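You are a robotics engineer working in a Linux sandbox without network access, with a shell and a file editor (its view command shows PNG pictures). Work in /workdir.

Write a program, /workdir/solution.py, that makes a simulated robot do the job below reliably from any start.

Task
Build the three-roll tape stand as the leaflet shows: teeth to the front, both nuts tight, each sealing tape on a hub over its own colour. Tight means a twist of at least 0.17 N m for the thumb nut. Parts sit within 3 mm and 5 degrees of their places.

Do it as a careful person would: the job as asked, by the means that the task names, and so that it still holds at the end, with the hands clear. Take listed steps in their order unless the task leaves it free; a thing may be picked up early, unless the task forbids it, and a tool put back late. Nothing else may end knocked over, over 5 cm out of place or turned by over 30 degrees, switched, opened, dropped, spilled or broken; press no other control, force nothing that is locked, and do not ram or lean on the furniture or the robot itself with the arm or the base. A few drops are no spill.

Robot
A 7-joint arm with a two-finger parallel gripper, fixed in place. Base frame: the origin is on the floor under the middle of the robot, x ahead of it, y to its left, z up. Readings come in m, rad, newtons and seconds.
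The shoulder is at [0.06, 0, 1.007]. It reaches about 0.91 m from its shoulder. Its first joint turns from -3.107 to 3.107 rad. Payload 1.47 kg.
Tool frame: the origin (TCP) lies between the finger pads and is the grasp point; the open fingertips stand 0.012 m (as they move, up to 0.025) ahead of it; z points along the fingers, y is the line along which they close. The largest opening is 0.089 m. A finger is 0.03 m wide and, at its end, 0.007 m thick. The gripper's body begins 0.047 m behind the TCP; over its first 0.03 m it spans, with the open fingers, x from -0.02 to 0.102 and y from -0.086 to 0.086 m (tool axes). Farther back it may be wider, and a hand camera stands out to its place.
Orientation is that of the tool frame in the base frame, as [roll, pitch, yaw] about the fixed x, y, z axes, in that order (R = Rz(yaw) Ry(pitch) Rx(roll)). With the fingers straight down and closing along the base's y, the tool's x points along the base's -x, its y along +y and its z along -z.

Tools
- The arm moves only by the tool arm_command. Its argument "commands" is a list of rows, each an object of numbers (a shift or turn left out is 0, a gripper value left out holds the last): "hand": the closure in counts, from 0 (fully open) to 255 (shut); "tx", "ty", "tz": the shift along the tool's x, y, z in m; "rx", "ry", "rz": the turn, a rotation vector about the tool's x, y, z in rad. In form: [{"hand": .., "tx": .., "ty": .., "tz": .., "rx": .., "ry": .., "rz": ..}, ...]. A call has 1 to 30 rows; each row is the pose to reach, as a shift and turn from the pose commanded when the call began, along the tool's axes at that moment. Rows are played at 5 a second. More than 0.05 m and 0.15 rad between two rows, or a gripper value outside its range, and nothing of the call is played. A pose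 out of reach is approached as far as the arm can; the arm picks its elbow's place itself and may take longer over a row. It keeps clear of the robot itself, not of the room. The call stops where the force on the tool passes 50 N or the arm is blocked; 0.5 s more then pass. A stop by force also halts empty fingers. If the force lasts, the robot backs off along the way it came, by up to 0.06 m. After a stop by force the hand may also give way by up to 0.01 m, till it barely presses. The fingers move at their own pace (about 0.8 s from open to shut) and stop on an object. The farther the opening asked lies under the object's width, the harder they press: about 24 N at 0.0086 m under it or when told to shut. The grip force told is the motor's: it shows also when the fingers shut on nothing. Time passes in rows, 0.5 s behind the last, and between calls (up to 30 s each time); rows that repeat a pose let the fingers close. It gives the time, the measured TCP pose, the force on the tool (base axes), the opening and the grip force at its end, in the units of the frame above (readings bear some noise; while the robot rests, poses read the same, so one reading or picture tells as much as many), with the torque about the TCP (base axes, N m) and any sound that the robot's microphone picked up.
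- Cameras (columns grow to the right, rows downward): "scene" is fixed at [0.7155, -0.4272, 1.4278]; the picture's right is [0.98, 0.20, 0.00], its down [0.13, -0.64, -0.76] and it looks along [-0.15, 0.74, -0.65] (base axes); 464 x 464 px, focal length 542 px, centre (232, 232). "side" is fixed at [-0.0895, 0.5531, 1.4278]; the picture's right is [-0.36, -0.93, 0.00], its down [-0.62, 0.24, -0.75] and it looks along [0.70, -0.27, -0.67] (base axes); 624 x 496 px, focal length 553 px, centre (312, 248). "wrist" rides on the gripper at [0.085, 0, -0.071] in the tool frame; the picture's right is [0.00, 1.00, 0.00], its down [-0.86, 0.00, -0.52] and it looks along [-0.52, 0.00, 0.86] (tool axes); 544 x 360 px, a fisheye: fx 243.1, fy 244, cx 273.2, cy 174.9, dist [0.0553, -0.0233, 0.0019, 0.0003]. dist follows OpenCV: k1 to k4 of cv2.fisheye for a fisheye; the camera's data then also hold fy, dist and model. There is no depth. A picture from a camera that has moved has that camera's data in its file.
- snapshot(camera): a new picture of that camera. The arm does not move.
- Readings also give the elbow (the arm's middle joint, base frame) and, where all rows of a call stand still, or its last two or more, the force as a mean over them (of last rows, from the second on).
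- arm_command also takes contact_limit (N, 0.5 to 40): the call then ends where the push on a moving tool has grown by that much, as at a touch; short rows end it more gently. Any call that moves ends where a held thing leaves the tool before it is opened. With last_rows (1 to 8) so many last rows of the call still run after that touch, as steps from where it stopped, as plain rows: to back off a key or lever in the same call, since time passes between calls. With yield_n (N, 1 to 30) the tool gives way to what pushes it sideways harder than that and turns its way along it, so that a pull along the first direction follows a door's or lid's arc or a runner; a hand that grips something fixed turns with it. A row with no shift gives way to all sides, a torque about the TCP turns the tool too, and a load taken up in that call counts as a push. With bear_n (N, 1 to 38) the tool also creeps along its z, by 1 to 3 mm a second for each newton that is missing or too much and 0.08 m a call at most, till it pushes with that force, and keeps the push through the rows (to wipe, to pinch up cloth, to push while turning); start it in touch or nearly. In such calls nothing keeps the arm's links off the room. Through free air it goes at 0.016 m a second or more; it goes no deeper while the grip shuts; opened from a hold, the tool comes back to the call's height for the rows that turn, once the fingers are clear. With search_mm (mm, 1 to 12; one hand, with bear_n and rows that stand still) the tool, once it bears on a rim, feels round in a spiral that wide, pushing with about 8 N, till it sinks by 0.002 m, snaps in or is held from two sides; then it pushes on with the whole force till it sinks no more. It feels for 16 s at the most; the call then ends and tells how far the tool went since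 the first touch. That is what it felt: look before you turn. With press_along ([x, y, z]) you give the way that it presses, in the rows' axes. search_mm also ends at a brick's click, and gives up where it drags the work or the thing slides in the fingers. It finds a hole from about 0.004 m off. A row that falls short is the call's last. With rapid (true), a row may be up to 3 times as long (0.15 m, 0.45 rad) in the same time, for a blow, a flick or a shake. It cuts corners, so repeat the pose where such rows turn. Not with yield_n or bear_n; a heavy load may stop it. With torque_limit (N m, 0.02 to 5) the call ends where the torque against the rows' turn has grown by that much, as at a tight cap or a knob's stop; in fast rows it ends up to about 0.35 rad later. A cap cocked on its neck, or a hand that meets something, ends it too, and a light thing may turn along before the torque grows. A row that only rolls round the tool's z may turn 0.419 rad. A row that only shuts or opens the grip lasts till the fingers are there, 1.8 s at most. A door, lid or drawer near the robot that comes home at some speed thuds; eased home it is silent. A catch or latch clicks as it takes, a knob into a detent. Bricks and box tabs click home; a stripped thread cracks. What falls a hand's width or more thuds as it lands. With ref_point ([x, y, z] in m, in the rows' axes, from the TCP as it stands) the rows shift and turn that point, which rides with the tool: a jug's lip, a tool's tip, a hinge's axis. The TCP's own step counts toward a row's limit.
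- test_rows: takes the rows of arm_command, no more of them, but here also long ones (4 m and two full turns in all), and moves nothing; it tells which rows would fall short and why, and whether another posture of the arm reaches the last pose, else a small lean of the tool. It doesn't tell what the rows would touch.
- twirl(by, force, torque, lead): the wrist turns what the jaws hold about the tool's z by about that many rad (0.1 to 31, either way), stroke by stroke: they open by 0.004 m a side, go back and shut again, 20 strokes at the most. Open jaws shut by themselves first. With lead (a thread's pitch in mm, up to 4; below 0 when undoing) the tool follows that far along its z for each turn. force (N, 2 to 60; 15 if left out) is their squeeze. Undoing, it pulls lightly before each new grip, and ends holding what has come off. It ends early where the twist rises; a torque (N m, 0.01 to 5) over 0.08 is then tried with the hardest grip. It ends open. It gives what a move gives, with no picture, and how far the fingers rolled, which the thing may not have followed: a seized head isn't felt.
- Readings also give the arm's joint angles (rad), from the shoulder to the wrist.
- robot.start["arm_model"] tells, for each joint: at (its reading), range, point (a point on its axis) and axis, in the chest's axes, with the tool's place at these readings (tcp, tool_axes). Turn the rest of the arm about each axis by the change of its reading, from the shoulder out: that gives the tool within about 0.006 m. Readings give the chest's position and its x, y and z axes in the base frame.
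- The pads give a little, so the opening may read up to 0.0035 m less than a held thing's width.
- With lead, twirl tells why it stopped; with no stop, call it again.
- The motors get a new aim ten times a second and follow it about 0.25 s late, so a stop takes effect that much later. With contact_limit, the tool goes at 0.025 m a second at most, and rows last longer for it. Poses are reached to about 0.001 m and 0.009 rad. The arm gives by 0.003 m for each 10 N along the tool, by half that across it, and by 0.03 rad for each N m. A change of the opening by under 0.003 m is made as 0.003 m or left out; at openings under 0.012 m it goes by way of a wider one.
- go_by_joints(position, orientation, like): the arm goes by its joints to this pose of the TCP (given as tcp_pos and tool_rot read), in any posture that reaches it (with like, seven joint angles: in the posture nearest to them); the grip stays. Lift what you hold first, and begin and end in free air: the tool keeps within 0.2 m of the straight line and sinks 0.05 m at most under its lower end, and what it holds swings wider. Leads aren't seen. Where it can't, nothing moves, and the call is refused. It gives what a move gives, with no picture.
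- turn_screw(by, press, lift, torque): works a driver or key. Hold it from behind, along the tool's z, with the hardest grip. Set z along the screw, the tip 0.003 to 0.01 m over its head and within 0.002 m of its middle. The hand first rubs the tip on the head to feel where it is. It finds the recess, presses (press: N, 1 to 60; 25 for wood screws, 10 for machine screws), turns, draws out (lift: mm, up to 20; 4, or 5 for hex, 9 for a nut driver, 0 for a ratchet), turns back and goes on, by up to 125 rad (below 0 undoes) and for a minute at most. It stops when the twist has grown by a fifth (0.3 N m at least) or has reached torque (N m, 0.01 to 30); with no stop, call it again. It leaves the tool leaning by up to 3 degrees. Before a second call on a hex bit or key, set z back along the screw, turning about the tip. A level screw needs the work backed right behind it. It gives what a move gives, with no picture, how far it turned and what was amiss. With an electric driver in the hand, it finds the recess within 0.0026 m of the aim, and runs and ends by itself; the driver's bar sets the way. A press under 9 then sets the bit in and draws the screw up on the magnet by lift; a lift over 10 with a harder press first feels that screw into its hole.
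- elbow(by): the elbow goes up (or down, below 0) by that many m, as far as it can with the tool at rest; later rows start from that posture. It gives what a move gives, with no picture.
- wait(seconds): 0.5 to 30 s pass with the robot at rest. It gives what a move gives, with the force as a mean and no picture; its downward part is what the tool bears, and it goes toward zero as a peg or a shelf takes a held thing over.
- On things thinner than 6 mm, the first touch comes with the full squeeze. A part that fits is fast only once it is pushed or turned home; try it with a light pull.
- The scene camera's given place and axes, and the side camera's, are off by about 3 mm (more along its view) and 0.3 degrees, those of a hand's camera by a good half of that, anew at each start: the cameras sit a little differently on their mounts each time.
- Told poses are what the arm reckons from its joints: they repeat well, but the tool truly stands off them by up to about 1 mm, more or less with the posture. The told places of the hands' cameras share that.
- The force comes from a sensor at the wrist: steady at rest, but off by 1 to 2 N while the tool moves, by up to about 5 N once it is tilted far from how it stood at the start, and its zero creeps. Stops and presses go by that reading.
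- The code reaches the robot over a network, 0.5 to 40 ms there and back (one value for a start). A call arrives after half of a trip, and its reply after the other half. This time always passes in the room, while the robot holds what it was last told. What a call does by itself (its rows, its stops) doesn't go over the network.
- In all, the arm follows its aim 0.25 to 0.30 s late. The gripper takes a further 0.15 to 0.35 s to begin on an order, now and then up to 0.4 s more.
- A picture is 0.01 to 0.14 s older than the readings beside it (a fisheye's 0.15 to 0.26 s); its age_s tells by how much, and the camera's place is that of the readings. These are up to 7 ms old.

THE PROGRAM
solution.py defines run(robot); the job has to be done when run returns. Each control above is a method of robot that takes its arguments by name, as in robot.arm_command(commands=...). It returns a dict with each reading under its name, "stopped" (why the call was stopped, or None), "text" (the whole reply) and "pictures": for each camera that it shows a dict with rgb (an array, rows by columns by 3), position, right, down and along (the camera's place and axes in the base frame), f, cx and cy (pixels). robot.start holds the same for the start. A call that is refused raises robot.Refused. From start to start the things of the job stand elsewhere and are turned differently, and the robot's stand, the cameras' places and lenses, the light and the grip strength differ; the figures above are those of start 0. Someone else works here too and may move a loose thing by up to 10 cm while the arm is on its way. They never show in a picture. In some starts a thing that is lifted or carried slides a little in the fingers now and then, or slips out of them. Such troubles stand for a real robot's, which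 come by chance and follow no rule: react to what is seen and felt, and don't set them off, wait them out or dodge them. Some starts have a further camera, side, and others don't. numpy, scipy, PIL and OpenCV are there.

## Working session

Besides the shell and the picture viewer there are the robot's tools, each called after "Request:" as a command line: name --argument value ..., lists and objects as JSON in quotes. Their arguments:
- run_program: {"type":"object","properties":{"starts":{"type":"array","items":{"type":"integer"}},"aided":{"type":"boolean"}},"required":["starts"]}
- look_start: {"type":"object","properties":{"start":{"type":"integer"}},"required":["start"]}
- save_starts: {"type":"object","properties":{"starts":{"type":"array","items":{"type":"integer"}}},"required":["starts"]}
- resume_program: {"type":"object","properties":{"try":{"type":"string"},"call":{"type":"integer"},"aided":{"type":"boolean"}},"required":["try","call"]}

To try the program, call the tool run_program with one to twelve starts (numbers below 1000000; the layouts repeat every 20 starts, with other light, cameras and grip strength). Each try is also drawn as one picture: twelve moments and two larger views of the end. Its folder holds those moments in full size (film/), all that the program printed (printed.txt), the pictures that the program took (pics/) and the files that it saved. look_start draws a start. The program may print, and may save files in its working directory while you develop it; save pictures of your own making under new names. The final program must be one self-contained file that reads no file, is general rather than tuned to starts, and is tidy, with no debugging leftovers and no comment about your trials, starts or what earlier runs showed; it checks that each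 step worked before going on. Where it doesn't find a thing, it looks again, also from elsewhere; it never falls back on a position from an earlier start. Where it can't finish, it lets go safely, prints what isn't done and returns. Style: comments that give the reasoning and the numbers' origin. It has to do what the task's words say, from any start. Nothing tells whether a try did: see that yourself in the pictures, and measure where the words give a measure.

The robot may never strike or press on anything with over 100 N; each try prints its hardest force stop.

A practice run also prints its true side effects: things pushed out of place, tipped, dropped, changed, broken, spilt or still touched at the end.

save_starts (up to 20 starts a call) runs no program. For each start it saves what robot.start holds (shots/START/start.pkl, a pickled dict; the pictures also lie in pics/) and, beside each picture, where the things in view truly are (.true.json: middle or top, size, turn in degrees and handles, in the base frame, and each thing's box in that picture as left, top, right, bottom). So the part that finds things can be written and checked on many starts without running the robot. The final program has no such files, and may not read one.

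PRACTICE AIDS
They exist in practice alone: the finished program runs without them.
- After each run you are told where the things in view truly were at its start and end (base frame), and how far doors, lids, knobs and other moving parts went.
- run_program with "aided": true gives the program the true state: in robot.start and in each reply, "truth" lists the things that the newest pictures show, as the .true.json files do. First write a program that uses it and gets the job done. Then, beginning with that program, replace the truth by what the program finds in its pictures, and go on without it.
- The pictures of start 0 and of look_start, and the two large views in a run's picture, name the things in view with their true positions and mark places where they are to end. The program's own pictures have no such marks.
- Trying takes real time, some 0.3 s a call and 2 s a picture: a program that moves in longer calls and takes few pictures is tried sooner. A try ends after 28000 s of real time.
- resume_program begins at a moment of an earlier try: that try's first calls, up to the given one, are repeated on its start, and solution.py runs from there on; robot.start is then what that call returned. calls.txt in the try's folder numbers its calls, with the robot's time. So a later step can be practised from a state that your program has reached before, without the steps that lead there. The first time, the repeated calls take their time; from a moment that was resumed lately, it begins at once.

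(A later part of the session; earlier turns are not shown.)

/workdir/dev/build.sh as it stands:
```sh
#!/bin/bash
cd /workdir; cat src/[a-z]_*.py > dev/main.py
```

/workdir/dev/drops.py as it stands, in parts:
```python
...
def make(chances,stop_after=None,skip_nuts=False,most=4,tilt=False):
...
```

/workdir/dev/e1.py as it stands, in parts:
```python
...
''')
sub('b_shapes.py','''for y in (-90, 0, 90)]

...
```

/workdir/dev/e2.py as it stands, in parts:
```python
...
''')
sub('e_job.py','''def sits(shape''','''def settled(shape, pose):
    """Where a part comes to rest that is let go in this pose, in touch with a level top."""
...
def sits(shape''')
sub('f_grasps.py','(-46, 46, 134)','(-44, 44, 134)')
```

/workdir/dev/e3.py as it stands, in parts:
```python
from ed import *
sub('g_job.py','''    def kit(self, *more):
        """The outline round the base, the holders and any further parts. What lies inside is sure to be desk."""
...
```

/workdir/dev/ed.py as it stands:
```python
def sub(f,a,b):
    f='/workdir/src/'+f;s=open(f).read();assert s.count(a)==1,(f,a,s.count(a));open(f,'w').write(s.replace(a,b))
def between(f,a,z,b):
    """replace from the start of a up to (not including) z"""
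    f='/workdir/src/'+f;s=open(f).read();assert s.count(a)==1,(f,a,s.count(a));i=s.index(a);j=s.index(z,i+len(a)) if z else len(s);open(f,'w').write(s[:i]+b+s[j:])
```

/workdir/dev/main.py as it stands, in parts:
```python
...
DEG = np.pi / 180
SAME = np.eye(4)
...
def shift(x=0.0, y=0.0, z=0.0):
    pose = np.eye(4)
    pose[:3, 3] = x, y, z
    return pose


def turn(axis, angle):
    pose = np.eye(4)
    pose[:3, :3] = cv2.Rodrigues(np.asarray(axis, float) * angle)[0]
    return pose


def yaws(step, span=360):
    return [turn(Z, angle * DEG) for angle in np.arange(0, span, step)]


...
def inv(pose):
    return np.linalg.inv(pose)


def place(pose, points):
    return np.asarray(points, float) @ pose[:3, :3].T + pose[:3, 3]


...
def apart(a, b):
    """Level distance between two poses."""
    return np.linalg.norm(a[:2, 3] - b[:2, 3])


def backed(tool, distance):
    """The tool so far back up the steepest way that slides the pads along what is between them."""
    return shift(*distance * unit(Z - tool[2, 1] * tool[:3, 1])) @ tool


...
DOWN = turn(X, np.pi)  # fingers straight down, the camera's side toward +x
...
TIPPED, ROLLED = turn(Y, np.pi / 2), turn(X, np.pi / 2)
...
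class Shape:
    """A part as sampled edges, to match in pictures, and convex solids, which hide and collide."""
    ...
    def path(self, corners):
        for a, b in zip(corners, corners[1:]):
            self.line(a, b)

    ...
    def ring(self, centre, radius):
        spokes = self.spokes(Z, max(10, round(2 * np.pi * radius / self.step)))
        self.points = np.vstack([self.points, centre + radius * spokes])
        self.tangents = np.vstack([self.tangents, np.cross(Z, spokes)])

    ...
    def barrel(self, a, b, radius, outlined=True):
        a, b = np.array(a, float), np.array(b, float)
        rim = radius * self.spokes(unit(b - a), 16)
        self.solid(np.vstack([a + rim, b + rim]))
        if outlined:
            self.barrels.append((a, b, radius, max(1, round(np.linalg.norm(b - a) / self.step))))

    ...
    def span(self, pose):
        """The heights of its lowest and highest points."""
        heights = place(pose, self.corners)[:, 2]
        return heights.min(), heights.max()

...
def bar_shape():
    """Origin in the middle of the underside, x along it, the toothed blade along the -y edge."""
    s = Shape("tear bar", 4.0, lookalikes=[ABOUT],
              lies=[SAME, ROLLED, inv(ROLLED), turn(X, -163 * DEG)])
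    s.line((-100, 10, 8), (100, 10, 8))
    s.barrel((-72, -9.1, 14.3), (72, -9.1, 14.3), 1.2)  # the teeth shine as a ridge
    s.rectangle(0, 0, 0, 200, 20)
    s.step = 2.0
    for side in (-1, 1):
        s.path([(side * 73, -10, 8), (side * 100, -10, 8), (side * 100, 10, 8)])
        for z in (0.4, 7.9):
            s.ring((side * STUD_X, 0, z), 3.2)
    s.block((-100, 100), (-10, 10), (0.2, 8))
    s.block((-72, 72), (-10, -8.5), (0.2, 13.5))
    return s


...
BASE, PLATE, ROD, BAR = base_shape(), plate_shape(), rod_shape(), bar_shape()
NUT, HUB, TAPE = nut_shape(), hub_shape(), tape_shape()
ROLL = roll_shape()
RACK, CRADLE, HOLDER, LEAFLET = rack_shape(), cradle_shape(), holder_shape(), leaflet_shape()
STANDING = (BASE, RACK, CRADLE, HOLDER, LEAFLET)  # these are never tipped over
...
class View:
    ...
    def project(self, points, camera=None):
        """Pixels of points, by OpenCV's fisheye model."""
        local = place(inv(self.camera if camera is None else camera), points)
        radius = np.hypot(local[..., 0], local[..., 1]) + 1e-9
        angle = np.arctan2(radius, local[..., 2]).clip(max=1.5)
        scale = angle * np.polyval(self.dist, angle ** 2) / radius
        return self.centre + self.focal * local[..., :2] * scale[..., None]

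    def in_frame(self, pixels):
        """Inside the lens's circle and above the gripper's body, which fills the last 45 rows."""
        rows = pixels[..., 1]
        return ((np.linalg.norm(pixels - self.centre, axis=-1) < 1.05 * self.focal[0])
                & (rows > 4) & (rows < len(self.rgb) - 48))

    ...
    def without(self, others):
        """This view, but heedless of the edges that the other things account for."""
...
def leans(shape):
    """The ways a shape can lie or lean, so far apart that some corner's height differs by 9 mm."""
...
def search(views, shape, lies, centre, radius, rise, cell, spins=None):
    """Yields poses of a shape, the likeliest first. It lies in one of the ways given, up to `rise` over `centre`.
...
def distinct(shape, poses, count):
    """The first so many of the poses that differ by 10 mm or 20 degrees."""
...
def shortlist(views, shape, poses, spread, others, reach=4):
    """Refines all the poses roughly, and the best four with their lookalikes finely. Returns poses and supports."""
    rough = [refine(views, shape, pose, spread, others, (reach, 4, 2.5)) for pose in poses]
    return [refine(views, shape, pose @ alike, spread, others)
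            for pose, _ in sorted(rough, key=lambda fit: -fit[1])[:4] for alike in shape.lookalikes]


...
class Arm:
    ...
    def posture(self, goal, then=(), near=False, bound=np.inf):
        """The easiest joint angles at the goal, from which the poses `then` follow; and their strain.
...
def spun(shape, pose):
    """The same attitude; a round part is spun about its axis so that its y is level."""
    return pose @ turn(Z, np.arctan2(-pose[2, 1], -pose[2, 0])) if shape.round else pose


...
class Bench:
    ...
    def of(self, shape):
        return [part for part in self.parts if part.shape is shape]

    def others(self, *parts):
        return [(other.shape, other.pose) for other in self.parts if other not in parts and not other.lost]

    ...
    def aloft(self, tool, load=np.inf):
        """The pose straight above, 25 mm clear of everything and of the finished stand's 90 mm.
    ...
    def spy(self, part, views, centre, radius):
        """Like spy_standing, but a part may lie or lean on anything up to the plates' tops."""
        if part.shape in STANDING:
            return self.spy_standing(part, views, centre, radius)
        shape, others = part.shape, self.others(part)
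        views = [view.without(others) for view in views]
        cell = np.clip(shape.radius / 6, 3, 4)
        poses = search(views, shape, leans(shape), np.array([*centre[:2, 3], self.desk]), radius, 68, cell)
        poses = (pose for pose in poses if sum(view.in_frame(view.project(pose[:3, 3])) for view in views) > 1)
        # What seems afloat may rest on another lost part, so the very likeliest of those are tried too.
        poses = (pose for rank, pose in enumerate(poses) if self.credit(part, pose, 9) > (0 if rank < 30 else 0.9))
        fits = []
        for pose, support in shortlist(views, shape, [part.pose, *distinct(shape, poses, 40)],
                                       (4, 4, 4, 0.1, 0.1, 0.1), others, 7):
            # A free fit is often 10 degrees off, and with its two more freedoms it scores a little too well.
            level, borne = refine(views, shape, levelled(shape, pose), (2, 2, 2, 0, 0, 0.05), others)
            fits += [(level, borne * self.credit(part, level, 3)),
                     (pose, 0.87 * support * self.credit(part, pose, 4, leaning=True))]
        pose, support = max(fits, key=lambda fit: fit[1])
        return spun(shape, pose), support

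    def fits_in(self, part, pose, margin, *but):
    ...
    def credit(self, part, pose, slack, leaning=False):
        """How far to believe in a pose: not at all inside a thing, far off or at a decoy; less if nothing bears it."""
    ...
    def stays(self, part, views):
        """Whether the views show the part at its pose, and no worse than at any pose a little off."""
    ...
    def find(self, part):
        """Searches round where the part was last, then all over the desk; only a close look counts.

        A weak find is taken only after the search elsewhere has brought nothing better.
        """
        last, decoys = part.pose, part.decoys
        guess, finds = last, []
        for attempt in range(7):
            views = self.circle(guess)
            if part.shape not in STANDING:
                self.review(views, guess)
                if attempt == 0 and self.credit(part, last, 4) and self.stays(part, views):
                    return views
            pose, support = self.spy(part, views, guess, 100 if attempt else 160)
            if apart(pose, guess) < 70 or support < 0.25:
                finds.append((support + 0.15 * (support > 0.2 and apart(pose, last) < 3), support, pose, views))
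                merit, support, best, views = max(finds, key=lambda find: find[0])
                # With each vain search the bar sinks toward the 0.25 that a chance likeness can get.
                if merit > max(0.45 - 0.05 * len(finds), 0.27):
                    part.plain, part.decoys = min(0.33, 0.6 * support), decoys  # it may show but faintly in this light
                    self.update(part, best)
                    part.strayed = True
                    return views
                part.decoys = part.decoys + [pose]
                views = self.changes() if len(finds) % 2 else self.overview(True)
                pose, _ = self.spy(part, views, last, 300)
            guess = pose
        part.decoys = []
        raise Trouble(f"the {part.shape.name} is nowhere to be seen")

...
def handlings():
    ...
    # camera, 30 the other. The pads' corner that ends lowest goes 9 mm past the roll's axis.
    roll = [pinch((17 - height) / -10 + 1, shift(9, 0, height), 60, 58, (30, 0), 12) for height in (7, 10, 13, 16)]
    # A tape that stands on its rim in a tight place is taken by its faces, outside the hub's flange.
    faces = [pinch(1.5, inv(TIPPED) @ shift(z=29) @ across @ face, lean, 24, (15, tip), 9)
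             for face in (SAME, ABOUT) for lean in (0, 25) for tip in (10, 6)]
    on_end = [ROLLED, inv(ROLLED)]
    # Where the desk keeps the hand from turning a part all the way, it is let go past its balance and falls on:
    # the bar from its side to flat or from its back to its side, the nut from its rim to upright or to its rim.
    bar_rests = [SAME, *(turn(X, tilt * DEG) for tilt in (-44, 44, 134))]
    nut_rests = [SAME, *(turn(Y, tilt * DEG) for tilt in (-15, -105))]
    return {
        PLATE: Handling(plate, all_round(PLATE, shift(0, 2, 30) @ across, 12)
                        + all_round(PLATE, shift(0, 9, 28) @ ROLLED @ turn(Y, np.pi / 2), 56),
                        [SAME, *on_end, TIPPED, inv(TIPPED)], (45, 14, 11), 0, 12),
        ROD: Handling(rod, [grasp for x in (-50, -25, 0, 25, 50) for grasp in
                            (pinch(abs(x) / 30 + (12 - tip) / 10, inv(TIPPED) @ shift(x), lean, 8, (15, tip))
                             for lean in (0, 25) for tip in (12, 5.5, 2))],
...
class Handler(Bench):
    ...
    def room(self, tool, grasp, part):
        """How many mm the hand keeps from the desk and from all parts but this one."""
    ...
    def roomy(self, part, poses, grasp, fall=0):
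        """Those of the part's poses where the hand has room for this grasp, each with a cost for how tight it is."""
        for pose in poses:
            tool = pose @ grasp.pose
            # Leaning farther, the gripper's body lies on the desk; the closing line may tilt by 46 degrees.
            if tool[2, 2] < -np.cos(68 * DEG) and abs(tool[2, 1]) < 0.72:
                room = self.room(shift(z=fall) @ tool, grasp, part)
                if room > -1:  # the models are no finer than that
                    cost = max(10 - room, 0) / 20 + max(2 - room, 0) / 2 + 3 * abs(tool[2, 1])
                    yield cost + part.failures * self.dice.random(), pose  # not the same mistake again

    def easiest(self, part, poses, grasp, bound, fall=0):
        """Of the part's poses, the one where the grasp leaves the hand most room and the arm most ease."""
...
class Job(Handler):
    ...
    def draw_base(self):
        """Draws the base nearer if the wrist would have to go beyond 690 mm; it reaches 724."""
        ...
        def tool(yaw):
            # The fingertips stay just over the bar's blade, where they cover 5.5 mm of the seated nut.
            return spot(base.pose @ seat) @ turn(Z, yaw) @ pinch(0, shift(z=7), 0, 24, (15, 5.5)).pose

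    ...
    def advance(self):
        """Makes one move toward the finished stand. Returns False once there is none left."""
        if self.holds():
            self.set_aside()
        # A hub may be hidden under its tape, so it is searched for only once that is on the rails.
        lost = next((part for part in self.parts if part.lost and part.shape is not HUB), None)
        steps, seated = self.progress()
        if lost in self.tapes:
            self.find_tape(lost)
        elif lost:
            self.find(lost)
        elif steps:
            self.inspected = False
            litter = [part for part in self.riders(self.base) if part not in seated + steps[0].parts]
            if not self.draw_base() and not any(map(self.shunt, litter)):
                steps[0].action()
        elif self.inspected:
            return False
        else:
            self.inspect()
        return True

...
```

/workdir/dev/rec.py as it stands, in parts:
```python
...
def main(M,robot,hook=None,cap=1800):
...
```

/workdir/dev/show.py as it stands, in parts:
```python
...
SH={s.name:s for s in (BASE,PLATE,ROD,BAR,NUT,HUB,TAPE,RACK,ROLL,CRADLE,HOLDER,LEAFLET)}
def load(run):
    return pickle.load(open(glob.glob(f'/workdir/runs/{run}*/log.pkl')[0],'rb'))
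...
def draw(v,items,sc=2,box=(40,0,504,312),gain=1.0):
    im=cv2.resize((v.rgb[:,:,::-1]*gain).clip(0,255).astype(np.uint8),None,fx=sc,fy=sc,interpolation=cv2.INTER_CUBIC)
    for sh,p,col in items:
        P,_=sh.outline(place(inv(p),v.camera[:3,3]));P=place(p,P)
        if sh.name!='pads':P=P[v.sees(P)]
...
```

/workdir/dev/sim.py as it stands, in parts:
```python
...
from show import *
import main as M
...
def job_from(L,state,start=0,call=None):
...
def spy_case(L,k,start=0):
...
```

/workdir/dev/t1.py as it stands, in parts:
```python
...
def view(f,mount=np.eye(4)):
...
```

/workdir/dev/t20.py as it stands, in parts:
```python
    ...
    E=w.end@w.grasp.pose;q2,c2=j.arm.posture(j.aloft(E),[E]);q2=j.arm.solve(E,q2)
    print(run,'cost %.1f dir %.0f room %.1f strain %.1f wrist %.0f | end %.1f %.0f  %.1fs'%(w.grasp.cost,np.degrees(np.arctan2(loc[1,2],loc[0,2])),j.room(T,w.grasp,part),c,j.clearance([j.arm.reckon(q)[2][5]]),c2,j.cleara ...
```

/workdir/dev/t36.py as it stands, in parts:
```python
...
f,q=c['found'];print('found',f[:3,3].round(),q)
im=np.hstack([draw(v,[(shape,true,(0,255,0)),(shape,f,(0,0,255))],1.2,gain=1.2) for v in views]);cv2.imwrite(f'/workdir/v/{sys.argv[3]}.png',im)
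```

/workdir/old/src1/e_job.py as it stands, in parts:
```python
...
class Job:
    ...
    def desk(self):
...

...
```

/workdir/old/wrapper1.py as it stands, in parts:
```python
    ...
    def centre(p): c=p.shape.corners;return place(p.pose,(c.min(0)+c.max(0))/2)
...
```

```bash
cd /workdir/dev; cat > t37.py <<'EOF'
from sim import *
run='038_start137';L=load(run);st=[s for s in L['states'] if s['call']<=381][-1];j=job_from(L,st,137)
part=j.of(BAR)[0];cr=j.of(CRADLE)[0];print(part.pose[2,:3],place(inv(cr.pose),part.pose[:3,3]))
G=[g for g in j.handling[BAR].turning if g.width==20 and j.easiest(part,[part.pose],g,30)[0] is not None]
print(len(G))
for tilt in (134,125,120,112):
  rest=turn(X,tilt*DEG);rest=shift(z=-BAR.span(rest)[0])@rest
  for y in (-22,-35,0):
   for yaw in yaws(180):
    P=cr.pose@shift(0,y,16)@yaw@rest
    R=[(round(j.room(P@g.pose,g,part),1),round(g.cost,2)) for g in G]
    g=G[int(np.argmax([r[0] for r in R]))];t=P@g.pose
    print(tilt,y,round(yaw[0,0]),max(R),'strain %.1f'%j.arm.posture(j.aloft(backed(t,65)),[backed(t,65),t])[1],g.pose[:3,3].round(1),g.pose[:3,2].round(2))
EOF
python t37.py; cd ..; grep -n "" runs/038_start137/log.txt | sed -n '/^[0-9]*:\[338 /,/^[0-9]*:\[381 /p' | cut -c1-150 | head -20
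```

```text
[-0.    0.39 -0.92] [ -0.67 -26.57  25.18]
47
134 -22 1 (np.float64(9.0), 0.71) strain 0.0 [-11.5  -0.  -18.1] [0. 0. 1.]
134 -22 -1 (np.float64(9.0), 0.71) strain inf [-11.5  -0.  -18.1] [0. 0. 1.]
134 -35 1 (np.float64(9.0), 0.71) strain 0.0 [-11.5  -0.  -18.1] [0. 0. 1.]
134 -35 -1 (np.float64(9.0), 0.71) strain inf [-11.5  -0.  -18.1] [0. 0. 1.]
134 0 1 (np.float64(9.0), 0.71) strain 0.0 [-11.5  -0.  -18.1] [0. 0. 1.]
134 0 -1 (np.float64(9.0), 0.71) strain 5.8 [-11.5  -0.  -18.1] [0. 0. 1.]
125 -22 1 (np.float64(6.9), 0.71) strain 0.0 [-11.5  -0.  -18.1] [0. 0. 1.]
125 -22 -1 (np.float64(6.9), 0.71) strain inf [-11.5  -0.  -18.1] [0. 0. 1.]
125 -35 1 (np.float64(6.9), 0.71) strain 0.0 [-11.5  -0.  -18.1] [0. 0. 1.]
125 -35 -1 (np.float64(6.9), 0.71) strain inf [-11.5  -0.  -18.1] [0. 0. 1.]
125 0 1 (np.float64(6.9), 0.71) strain 0.4 [-11.5  -0.  -18.1] [0. 0. 1.]
125 0 -1 (np.float64(6.9), 0.71) strain inf [-11.5  -0.  -18.1] [0. 0. 1.]
120 -22 1 (np.float64(4.9), 0.71) strain 0.2 [-11.5  -0.  -18.1] [0. 0. 1.]
120 -22 -1 (np.float64(5.4), 0.71) strain inf [-11.5  -0.  -18.1] [0. 0. 1.]
120 -35 1 (np.float64(3.9), 0.71) strain 0.0 [-11.5  -0.  -18.1] [0. 0. 1.]
120 -35 -1 (np.float64(5.4), 0.71) strain inf [-11.5  -0.  -18.1] [0. 0. 1.]
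120 0 1 (np.float64(4.8), 0.71) strain inf [  5.4  -0.  -20.3] [0.26 0.   0.97]
120 0 -1 (np.float64(5.4), 0.71) strain inf [-11.5  -0.  -18.1] [0. 0. 1.]
112 -22 1 (np.float64(-2.3), 0.71) strain inf [-11.5  -0.  -18.1] [0. 0. 1.]
112 -22 -1 (np.float64(-2.3), 0.71) strain inf [-11.5  -0.  -18.1] [0. 0. 1.]
112 -35 1 (np.float64(-2.3), 0.71) strain inf [-11.5  -0.  -18.1] [0. 0. 1.]
112 -35 -1 (np.float64(-2.3), 0.71) strain inf [-11.5  -0.  -18.1] [0. 0. 1.]
112 0 1 (np.float64(-2.3), 0.71) strain inf [-11.5  -0.  -18.1] [0. 0. 1.]
112 0 -1 (np.float64(-2.3), 0.71) strain inf [-11.5  -0.  -18.1] [0. 0. 1.]
147:[338 v57 902s] choose tear bar None
148:[338 v57 906s] choose tear bar None
149:[338 v57 907s] choose tear bar None
150:[338 v57 911s] choose tear bar None
151:[338 v57 914s] choose tear bar None
152:[338 v57 916s] choose tear bar None
153:[338 v57 921s] choose tear bar None
154:[338 v57 923s] choose tear bar None
155:[338 v57 925s] choose tear bar None
156:[338 v57 932s] choose tear bar ('cost 0.6 w20 lean -0/-0 room 4.1', [204.0, 368.0, 765.0], [0.0, 0.7, -0.7])
157:[343 v58 939s]   refit tear bar [ 0.1  0.6 -0.9 -0.   0.1 -0.3] 0.70 
158:[346 v59 941s]   refit tear bar [ 0.  -0.  -0.3 -0.   0.1 -0.2] 0.66 
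159:[346 v59 941s]   refit tear bar [ 0.   0.  -0.   0.  -0.   0.1] 0.68 
160:[347 v59 943s]   feel left 0.5 calls 1 [0.7 0.4 1.7]
161:[353 v60 948s]   held tear bar [ 0.1  0.1  0.1 -0.1 -2.9  1.4] 0.71 w20.0 err [-1. -1. -0.] tilt 158 
162:[358 v61 953s]   held tear bar [ 0.1 -0.4  0.2  0.1 -3.4  0.4] 0.75 w20.0 err [-1. -0. -1.] tilt 135 
163:[360 v61 954s]   feel left 1.2 calls 1 [1.  0.1 1.9]
164:[363 v61 956s] ADVANCE ['fitting a tear bar'] ['tear bar']
165:[380 v64 968s]   refit rest of rod and bar [-0.  -0.1  0.1  0.   0.  -0.4] 0.62 
166:[380 v64 969s]   GONE tear bar 3 0.07/0.20 [ -2  -2  -1 -14 -26 122] err [5. 5. 7.] tilt 158
```

```bash
cd /workdir/dev; cat > e4.py <<'EOF'
from ed import *
between('e_job.py','''        cell = np.clip(shape.radius / 6, 3, 4)
''','''            # A free fit''','''
        def likeliest(lies, within, count):
            cell = np.clip(shape.radius / 6, 3, 4)
            poses = search(views, shape, lies, np.array([*centre[:2, 3], self.desk]), within, 68, cell)
            poses = (pose for pose in poses if sum(view.in_frame(view.project(pose[:3, 3])) for view in views) > 1)
            # What seems afloat may rest on another lost part, so the very likeliest of those are tried too.
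            poses = (pose for rank, pose in enumerate(poses) if self.credit(part, pose, 9) > (0 if rank < 30 else 0.9))
            return distinct(shape, poses, count)

        # Mostly it lies level and near by; those poses get a heat of their own, lest chance likenesses crowd them out.
        heats = (likeliest(leans(shape), radius, 40), [part.pose, *likeliest(shape.lies, 60, 20)])
        fits = []
        for pose, support in (fit for poses in heats
                              for fit in shortlist(views, shape, poses, (4, 4, 4, 0.1, 0.1, 0.1), others, 7)):
''')
sub('e_job.py','''        pose, support = max(fits, key=lambda fit: fit[1])
        return spun(shape, pose), support
''','''        # Far from the middle of the views, the fisheye shows so little that a chance likeness can score as well.
        pose, support = max(fits, key=lambda fit: fit[1] * (1 if apart(fit[0], centre) < 0.7 * radius else 0.85))
        return spun(shape, pose), support
''')
sub('b_shapes.py','-163 * DEG','-158 * DEG')
sub('f_grasps.py','(-44, 44, 134)','(-44, 44, 122, 134)')
sub('g_job.py','''            # Leaning farther, the gripper's body lies on the desk; the closing line may tilt by 46 degrees.
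            if tool[2, 2] < -np.cos(68 * DEG) and abs(tool[2, 1]) < 0.72:''','''            # Leaning farther, the gripper's body lies on the desk. The closing line tilts most to let a part fall over.
            if tool[2, 2] < -np.cos(68 * DEG) and abs(tool[2, 1]) < np.sin((59 if fall else 46.5) * DEG):''')
EOF
python e4.py; sh build.sh; sed -n '/    def spy(/,/def fits_in/p' main.py
cat > bench.py <<'EOF'
"""logged searches with their truth; usage: bench.py list | run file part parts"""
from sim import *
import sys,time
NAMES={'tape on its hub':'sealing tape'}
def truth(L,c,j,part):
    shape=part.shape;mid=(shape.corners.min(0)+shape.corners.max(0))/2
    T=[t for d in [x[2] for x in L['calls'][:c['call']] if x[0]=='snapshot'][-3:] for t in d.get('truth',[]) if t['name']==NAMES.get(shape.name,shape.name)]
    known=[place(p.pose,(p.shape.corners.min(0)+p.shape.corners.max(0))/2) for p in j.parts if p is not part and not p.lost and (p.shape is shape or {p.shape,shape}=={HUB,ROLL} or {p.shape,shape}=={TAPE,ROLL})]
    T=[t for t in T if all(np.linalg.norm(np.array(t['centre'])*1000-q)>10 for q in known)]
    return T,mid
def right(T,mid,pose,shape):
    tilt=np.degrees(np.arccos(np.clip(pose[2,2],-1,1)))
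    return any(np.linalg.norm(np.array(t['centre'])*1000-place(pose,mid))<7 and min(abs(tilt-t['tilt']),abs(180-tilt-t['tilt']) if len(shape.flips)>1 else 99)<15 for t in T)
if sys.argv[1]=='list':
    out=[]
    for f in sorted(glob.glob('/workdir/runs/0[23]*/log.pkl')):
        run=f.split('/')[-2]
        if int(run[:3])<26: continue
        L=pickle.load(open(f,'rb'));start=int(run.split('start')[1]);seen=[]
        for k,c in enumerate(L['spies']):
            if SH[c['shape']] in STANDING or c['index'] is None or 'found' not in c or 'more' not in c: continue
            j=job_from(L,c,start);part=j.parts[c['index']]
            T,mid=truth(L,c,j,part)
            T=[t for t in T if np.linalg.norm(np.array(t['centre'][:2])*1000-c['centre'][:2,3])<c['radius'] and t['centre'][2]>.7]
            if not T or c['call']<70: continue
            key=(c['shape'],c['radius'],tuple((np.array(T[-1]['centre'])*100).round()))
            if key in seen: continue
            seen.append(key);out.append((run,k,c['shape'],c['radius'],right(T,mid,c['found'][0],part.shape)))
    pickle.dump(out,open('cases.pkl','wb'))
    from collections import Counter;print(sorted(Counter((o[2],o[3],o[4]) for o in out).items()))
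else:
    C=pickle.load(open(sys.argv[2],'rb'))[int(sys.argv[3])::int(sys.argv[4])];last=None
    for run,k,name,r,was in C:
        if run!=last: L=pickle.load(open(f'/workdir/runs/{run}/log.pkl','rb'));last=run
        j,part,V,c=spy_case(L,k,int(run.split('start')[1]))
        if r==300 and k and any(v.heeded.min()<1 for v in V): continue
        T,mid=truth(L,c,j,part);t=time.time();p,q=j.spy(part,V,c['centre'],r)
        print(run,k,name,r,'was',was,'%.2f'%c['found'][1],'now',right(T,mid,p,part.shape),'%.2f'%q,p[2,:3].round(1).tolist(),T[-1]['tilt'],'%.0fs'%(time.time()-t),flush=True)
EOF
time python bench.py list
```

```text
    def spy(self, part, views, centre, radius):
        """Like spy_standing, but a part may lie or lean on anything up to the plates' tops."""
        if part.shape in STANDING:
            return self.spy_standing(part, views, centre, radius)
        shape, others = part.shape, self.others(part)
        views = [view.without(others) for view in views]

        def likeliest(lies, within, count):
            cell = np.clip(shape.radius / 6, 3, 4)
            poses = search(views, shape, lies, np.array([*centre[:2, 3], self.desk]), within, 68, cell)
            poses = (pose for pose in poses if sum(view.in_frame(view.project(pose[:3, 3])) for view in views) > 1)
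            # What seems afloat may rest on another lost part, so the very likeliest of those are tried too.
            poses = (pose for rank, pose in enumerate(poses) if self.credit(part, pose, 9) > (0 if rank < 30 else 0.9))
            return distinct(shape, poses, count)

        # Mostly it lies level and near by; those poses get a heat of their own, lest chance likenesses crowd them out.
        heats = (likeliest(leans(shape), radius, 40), [part.pose, *likeliest(shape.lies, 60, 20)])
        fits = []
        for pose, support in (fit for poses in heats
                              for fit in shortlist(views, shape, poses, (4, 4, 4, 0.1, 0.1, 0.1), others, 7)):
            # A free fit is often 10 degrees off, and with its two more freedoms it scores a little too well.
            level, borne = refine(views, shape, levelled(shape, pose), (2, 2, 2, 0, 0, 0.05), others)
            fits += [(level, borne * self.credit(part, level, 3)),
                     (pose, 0.87 * support * self.credit(part, pose, 4, leaning=True))]
        # Far from the middle of the views, the fisheye shows so little that a chance likeness can score as well.
        pose, support = max(fits, key=lambda fit: fit[1] * (1 if apart(fit[0], centre) < 0.7 * radius else 0.85))
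        return spun(shape, pose), support

    def fits_in(self, part, pose, margin, *but):
[(('cheek plate', 160, False), 1), (('cheek plate', 160, True), 11), (('cheek plate', 300, False), 1), (('guide rod', 160, False), 2), (('roll hub', 100, False), 2), (('roll hub', 100, True), 3), (('roll hub', 160, True), 13), (('roll hub', 300, True), 1), (('sealing tape', 100, False), 1), (('sealing tape', 100, True), 9), (('sealing tape', 160, True), 22), (('sealing tape', 300, False), 1), (('tear bar', 100, False), 1), (('tear bar', 100, True), 2), (('tear bar', 160, False), 1), (('tear bar', 160, True), 17), (('tear bar', 300, False), 1), (('thumb nut', 100, True), 9), (('thumb nut', 160, False), 1), (('thumb nut', 160, True), 15), (('thumb nut', 300, False), 1)]
real	2m1.609s
user	1m58.961s
sys	0m2.556s
```

```bash
cd /workdir/dev; export OMP_NUM_THREADS=1 OPENBLAS_NUM_THREADS=1; python bench.py run cases.pkl 0 2 > b0.txt 2>&1 & python bench.py run cases.pkl 1 2 > b1.txt 2>&1; wait; cat b0.txt b1.txt | grep -c "was True.*now True"; cat b0.txt b1.txt | grep False | sort
```

```text
Still running in the background as job /tmp/bash_jobs.1000/af11baad4522 (pid 11827).
```

```bash
cat /tmp/bash_jobs.1000/af11baad4522/stdout; cd /workdir/dev; cat b0.txt b1.txt | grep "tear bar" | cut -d' ' -f1,2,5- | sort
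```

```text
102
029_start51 8 roll hub 100 was False 0.67 now True 0.58 [-1.0, -0.0, 0.1] 81 4s
029_start55 10 guide rod 160 was False 0.57 now False 0.57 [-1.0, -0.0, -0.0] 9 7s
030_start70 11 roll hub 100 was False 0.67 now True 0.69 [-0.0, 0.0, 1.0] 0 4s
030_start70 140 sealing tape 100 was False 0.21 now True 0.63 [-1.0, -0.0, 0.0] 90 4s
030_start70 141 sealing tape 300 was False 0.41 now False 0.28 [-1.0, -0.0, 0.0] 90 6s
032_start73 8 guide rod 160 was False 0.58 now False 0.58 [-1.0, 0.0, -0.0] 8 7s
038_start122 11 cheek plate 160 was False 0.57 now True 0.58 [0.0, 0.0, 1.0] 0 31s
038_start122 13 cheek plate 300 was False 0.47 now True 0.55 [0.0, -0.0, 1.0] 0 71s
038_start124 12 thumb nut 300 was False 0.53 now False 0.45 [-1.0, 0.0, -0.3] 180 8s
038_start124 17 thumb nut 160 was False 0.57 now False 0.57 [-0.3, -0.0, -0.9] 0 7s
038_start125 11 tear bar 100 was False 0.53 now False 0.53 [0.0, -0.0, -1.0] 158 30s
038_start126 8 tear bar 160 was False 0.34 now True 0.49 [-0.0, -0.0, 1.0] 0 52s
038_start126 9 tear bar 300 was False 0.00 now False 0.59 [-0.0, 0.2, -1.0] 0 112s
038_start120 6 160 was True 0.63 now True 0.63 [0.0, 1.0, -0.0] 90 44s
038_start120 7 160 was True 0.54 now True 0.54 [0.1, 1.0, -0.0] 91 42s
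038_start120 8 160 was True 0.63 now True 0.63 [-0.0, 0.0, 1.0] 0 43s
038_start123 11 160 was True 0.66 now True 0.71 [-0.0, -0.4, -0.9] 158 42s
038_start123 6 160 was True 0.61 now True 0.61 [-0.0, 1.0, 0.0] 90 46s
038_start123 7 160 was True 0.61 now True 0.63 [-0.0, -0.4, -0.9] 158 45s
038_start123 8 160 was True 0.61 now True 0.61 [0.0, 0.4, -0.9] 158 42s
038_start123 9 160 was True 0.66 now True 0.72 [-0.0, -0.4, -0.9] 158 45s
038_start124 8 160 was True 0.48 now True 0.48 [-0.1, 0.1, 1.0] 9 47s
038_start124 9 100 was True 0.51 now True 0.51 [-0.1, 0.1, 1.0] 9 30s
038_start125 10 160 was True 0.77 now True 0.76 [0.0, -0.4, -0.9] 158 50s
038_start125 11 100 was False 0.53 now False 0.53 [0.0, -0.0, -1.0] 158 30s
038_start125 12 160 was True 0.66 now True 0.65 [0.0, -0.4, -0.9] 158 56s
038_start125 13 160 was True 0.60 now True 0.60 [-0.0, 1.0, -0.0] 90 49s
038_start125 14 160 was True 0.76 now True 0.76 [0.0, -0.0, 1.0] 0 57s
038_start126 13 160 was True 0.49 now True 0.49 [-0.0, -0.0, 1.0] 0 58s
038_start126 6 160 was True 0.64 now True 0.64 [-0.0, 1.0, 0.0] 90 48s
038_start126 7 100 was True 0.59 now True 0.59 [-0.0, 1.0, -0.0] 90 34s
038_start126 8 160 was False 0.34 now True 0.49 [-0.0, -0.0, 1.0] 0 52s
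038_start126 9 300 was False 0.00 now False 0.59 [-0.0, 0.2, -1.0] 0 112s
038_start137 6 160 was True 0.55 now True 0.55 [0.1, 0.3, -0.9] 158 55s
038_start137 7 160 was True 0.65 now True 0.72 [0.0, -0.4, -0.9] 158 53s
```

```bash
cd /workdir/dev; cat > t38.py <<'EOF'
"""all fits of a search"""
from sim import *
import sys
run,k=sys.argv[1],int(sys.argv[2]);L=load(run);j,part,V,c=spy_case(L,k,int(run.split('start')[1]))
F=[];cr=j.credit;ref=M.refine;last=[0]
def refine(*a,**kw):
    r=ref(*a,**kw);last[0]=r[1];return r
M.refine=refine
def credit(p,pose,slack,leaning=False):
    r=cr(p,pose,slack,leaning)
    if slack==3: F.append(('level',pose,last[0],r))
    if slack==4: F.append(('free',pose,ref([v.without(j.others(part)) for v in V],part.shape,pose,(.1,.1,.1,0,0,0),j.others(part),(1.5,))[1]*.87,r))
    return r
j.credit=credit
p,q=j.spy(part,V,c['centre'],c['radius']);seen=[]
for kind,pose,s,r in sorted(F,key=lambda f:-f[2]):
    key=(kind,tuple((pose[:3,3]/2).round()),tuple(spun(part.shape,pose)[2,:3].round(1)))
    if key not in seen and len(seen)<6: seen.append(key);print(run,k,kind,pose[:3,3].round(),spun(part.shape,pose)[2,:3],'%.2f'%s,r,'low %.1f'%(part.shape.span(pose)[0]-j.desk))
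ims=[]
for v in V:
    u=v.project(p[:3,3]);h=int(max(part.shape.radius*1.5,30));sc=170/h
    x0,y0=int(np.clip(u[0]-h,0,544-2*h)),int(np.clip(u[1]-h,0,360-2*h))
    ims.append(cv2.resize(draw(v,[(part.shape,p,(0,255,0))] if len(ims)==1 else [],sc,(x0,y0,x0+2*h,y0+2*h),1.2),(340,340)))
cv2.imwrite(f'/workdir/v/{sys.argv[3]}.png',np.hstack(ims))
EOF
export OMP_NUM_THREADS=1; (python t38.py 038_start123 8 a; ) > o1.txt & (python t38.py 038_start125 11 b; python t38.py 038_start124 17 c); wait; cat o1.txt; cd ../v; python -c "
import cv2,numpy as np
cv2.imwrite('a.png',np.vstack([cv2.imread(f+'.png') for f in 'abc']))"
```

```text
038_start125 11 free [383. 263. 742.] [-0.    0.34 -0.94] 0.57 0.0 low -5.2
038_start125 11 free [383. 263. 742.] [-0.    0.31 -0.95] 0.56 0.0 low -5.6
038_start125 11 level [383. 263. 733.] [ 0. -0.  1.] 0.55 0.0 low 3.7
038_start125 11 level [382. 263. 742.] [-0.  0. -1.] 0.54 0.0 low -3.5
038_start125 11 free [383. 263. 742.] [ 0.01 -0.12 -0.99] 0.53 1.0 low -2.1
038_start125 11 level [383. 263. 742.] [ 0. -0. -1.] 0.53 1.0 low -2.6
038_start124 17 free [522. 291. 765.] [-0.33 -0.   -0.94] 0.57 1.0 low 25.4
038_start124 17 free [522. 291. 765.] [-0.3  -0.   -0.95] 0.56 1.0 low 25.4
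038_start124 17 free [523. 291. 762.] [-0.29 -0.    0.96] 0.56 1.0 low 23.6
038_start124 17 free [523. 291. 762.] [-0.32 -0.    0.95] 0.56 1.0 low 23.7
038_start124 17 level [521. 291. 762.] [-0. -0.  1.] 0.52 1.0 low 25.3
038_start124 17 level [521. 291. 762.] [-0.  0.  1.] 0.52 1.0 low 25.4
038_start123 8 free [284. 115. 758.] [ 0.    0.43 -0.9 ] 0.61 1.0 low 9.8
038_start123 8 level [284. 115. 758.] [ 0.   -0.37 -0.93] 0.57 1.0 low 17.5
038_start123 8 level [286. 115. 755.] [ 0.  0. -1.] 0.55 1.0 low 9.5
038_start123 8 free [285. 115. 759.] [ 0.   -0.23 -0.97] 0.54 1.0 low 16.0
038_start123 8 free [285. 115. 760.] [ 0.    0.26 -0.97] 0.54 1.0 low 12.5
038_start123 8 level [286. 115. 756.] [-0.  0. -1.] 0.54 1.0 low 10.3
```

View /workdir/v/a.png

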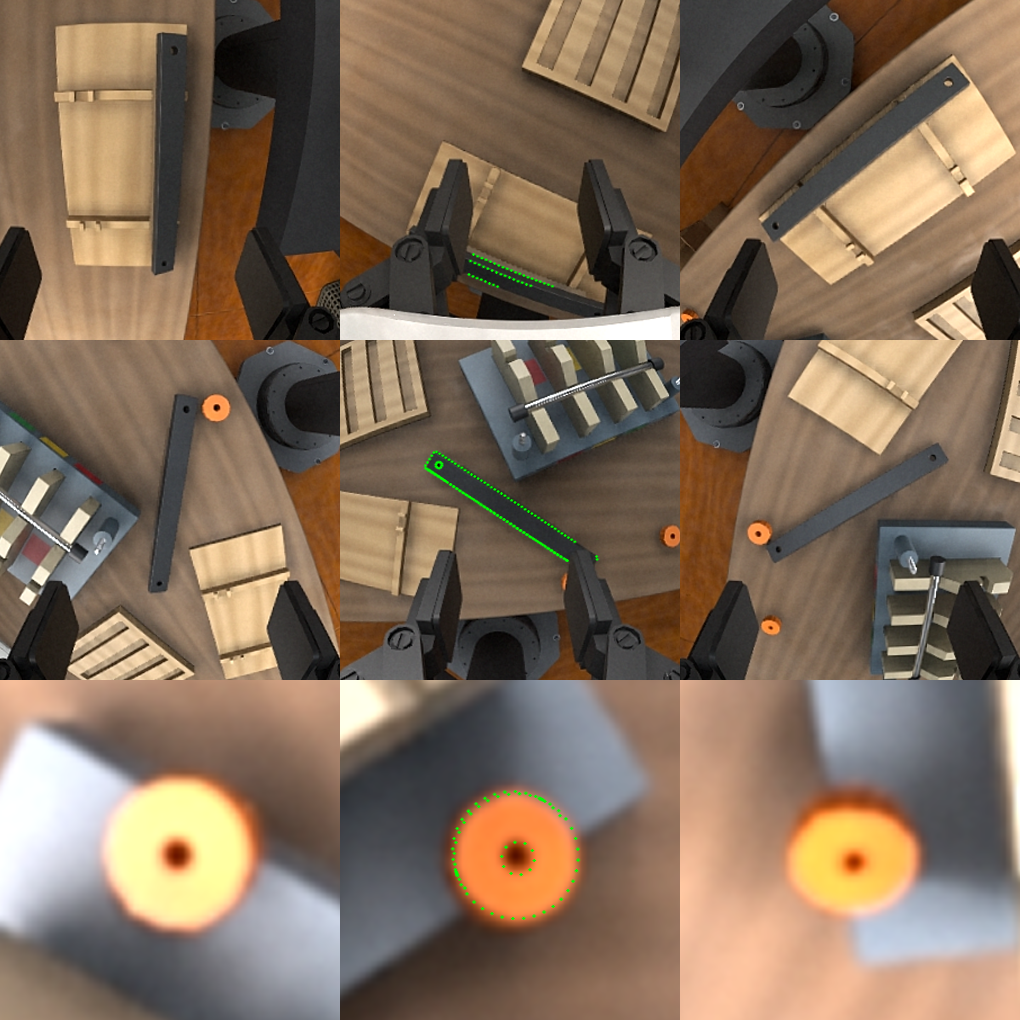

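```bash
cd /workdir/dev; export OMP_NUM_THREADS=1; python t38.py 038_start124 13 a > o1.txt & python t38.py 038_start120 13 b;  wait; cat o1.txt; cd ../v; python -c "
import cv2,numpy as np
cv2.imwrite('a.png',cv2.resize(np.vstack([cv2.imread(f+'.png') for f in 'ab']),None,fx=.7,fy=.7))"
```

```text
038_start120 13 level [543. 255. 736.] [-0.  0. -1.] 0.57 1.0 low -0.9
038_start120 13 free [543. 255. 737.] [-0.11 -0.   -0.99] 0.53 1.0 low -1.0
038_start120 13 level [543. 255. 732.] [-0. -0.  1.] 0.53 0.0 low -4.8
038_start120 13 free [543. 255. 734.] [-0.13  0.    0.99] 0.49 0.0 low -4.3
038_start120 13 free [658. 298. 804.] [-0.64 -0.    0.77] 0.48 1.0 low 64.3
038_start120 13 free [661. 299. 807.] [-0.64 -0.   -0.77] 0.45 1.0 low 64.3
038_start124 13 level [758. 343. 737.] [-0. -0. -1.] 0.68 1.0 low 0.1
038_start124 13 level [758. 343. 733.] [-0. -0.  1.] 0.65 0.0 low -3.9
038_start124 13 free [758. 343. 737.] [-0.05 -0.   -1.  ] 0.61 1.0 low -0.5
038_start124 13 free [758. 343. 737.] [-0.04 -0.   -1.  ] 0.61 1.0 low -0.3
038_start124 13 free [758. 343. 733.] [-0.05 -0.    1.  ] 0.58 0.0 low -4.1
038_start124 13 free [758. 343. 733.] [-0.04 -0.    1.  ] 0.58 0.0 low -4.1
```

View /workdir/v/a.png

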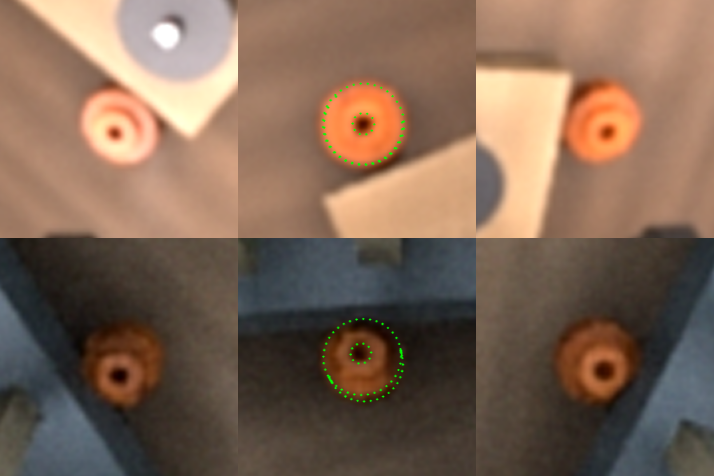

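```bash
cd /workdir/dev; export OMP_NUM_THREADS=1; cat > t39.py <<'EOF'
from sim import *
def nut(r,ring=True):
    s = Shape("thumb nut", 2.0, round_=True, lookalikes=[shift(z=4) @ DOWN], lies=[SAME, TIPPED, DOWN])
    s.barrel(-3 * Z, 7 * Z, 11.5)
    s.barrel(-7 * Z, -3 * Z, r, outlined=False)
    for z, radius in ((7, 11.5), (7, 3), (-3, 11.5), (-7, 3))+((-7,r),)*ring: s.ring(z * Z, radius)
    return s
for run,k in (('038_start124',13),('038_start124',14),('038_start120',13),('038_start120',10),('038_start120',11),('038_start124',15),('038_start124',16),('038_start121',7),('038_start124',17)):
    L=load(run);j,part,V,c=spy_case(L,k,int(run.split('start')[1]));p=c['found'][0];o=j.others(part)
    print(run,k,p[2,:3].round(1),' '.join('%.2f/%.2f'%tuple(refine(V,nut(*a),p@l,(2,2,2,.05,.05,.05),o)[1] for l in NUT.lookalikes) for a in ((6,False),(6,),(6.5,),(7,),(7.5,))))
EOF
python t39.py
```

```text
038_start124 13 [-0. -0. -1.] 0.68/0.64 0.59/0.64 0.62/0.64 0.62/0.64 0.60/0.64
038_start124 14 [-0.  0. -1.] 0.64/0.64 0.58/0.64 0.58/0.64 0.56/0.64 0.52/0.64
038_start120 13 [-0.  0. -1.] 0.59/0.54 0.60/0.54 0.63/0.54 0.60/0.54 0.56/0.54
038_start120 10 [-1.  0.  0.] 0.61/0.61 0.54/0.59 0.54/0.58 0.53/0.57 0.52/0.55
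038_start120 11 [-1. -0. -0.] 0.58/0.50 0.57/0.44 0.57/0.43 0.57/0.43 0.55/0.42
038_start124 15 [-1.  0. -0.] 0.47/0.43 0.46/0.37 0.48/0.37 0.48/0.37 0.47/0.37
038_start124 16 [-0. -0.  1.] 0.53/0.52 0.53/0.43 0.53/0.42 0.53/0.41 0.53/0.40
038_start121 7 [-0.  0.  1.] 0.70/0.68 0.70/0.55 0.70/0.54 0.70/0.53 0.70/0.52
038_start124 17 [-0.3 -0.  -0.9] 0.63/0.63 0.52/0.63 0.51/0.63 0.50/0.63 0.49/0.63
```

```bash
cd /workdir/dev; cat > e5.py <<'EOF'
from ed import *
sub('e_job.py','[part.pose, *likeliest(shape.lies, 60, 20)]','[centre, *likeliest(shape.lies, 60, 20)]')
sub('e_job.py','if attempt == 0 and self.credit(part, last, 4) and self.stays(part, views):','if attempt == 0 and part.failures < 2 and self.credit(part, last, 4) and self.stays(part, views):')
sub('g_job.py','''            if not self.draw_base() and''','''            # Only on the desk does a nut's height tell for sure which way up it lies.
            litter += [nut for nut in self.of(NUT) if nut not in seated and NUT.span(nut.pose)[0] > self.desk + 5]
            if not self.draw_base() and''')
EOF
python e5.py; sh build.sh; grep -n "self.spy(" main.py; cd ..; cat > solution.py <<'EOF'
import sys; sys.path.insert(0,'/workdir/dev')
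import rec,main,drops
def run(robot):
    rec.main(main,robot,drops.make({'tear bar':1},stop_after=['bar'],tilt=True),cap=3000)
EOF
```

```text
1196:            pose, support = self.spy(part, views, guess, 100 if attempt else 160)
1208:                pose, _ = self.spy(part, views, last, 300)
```

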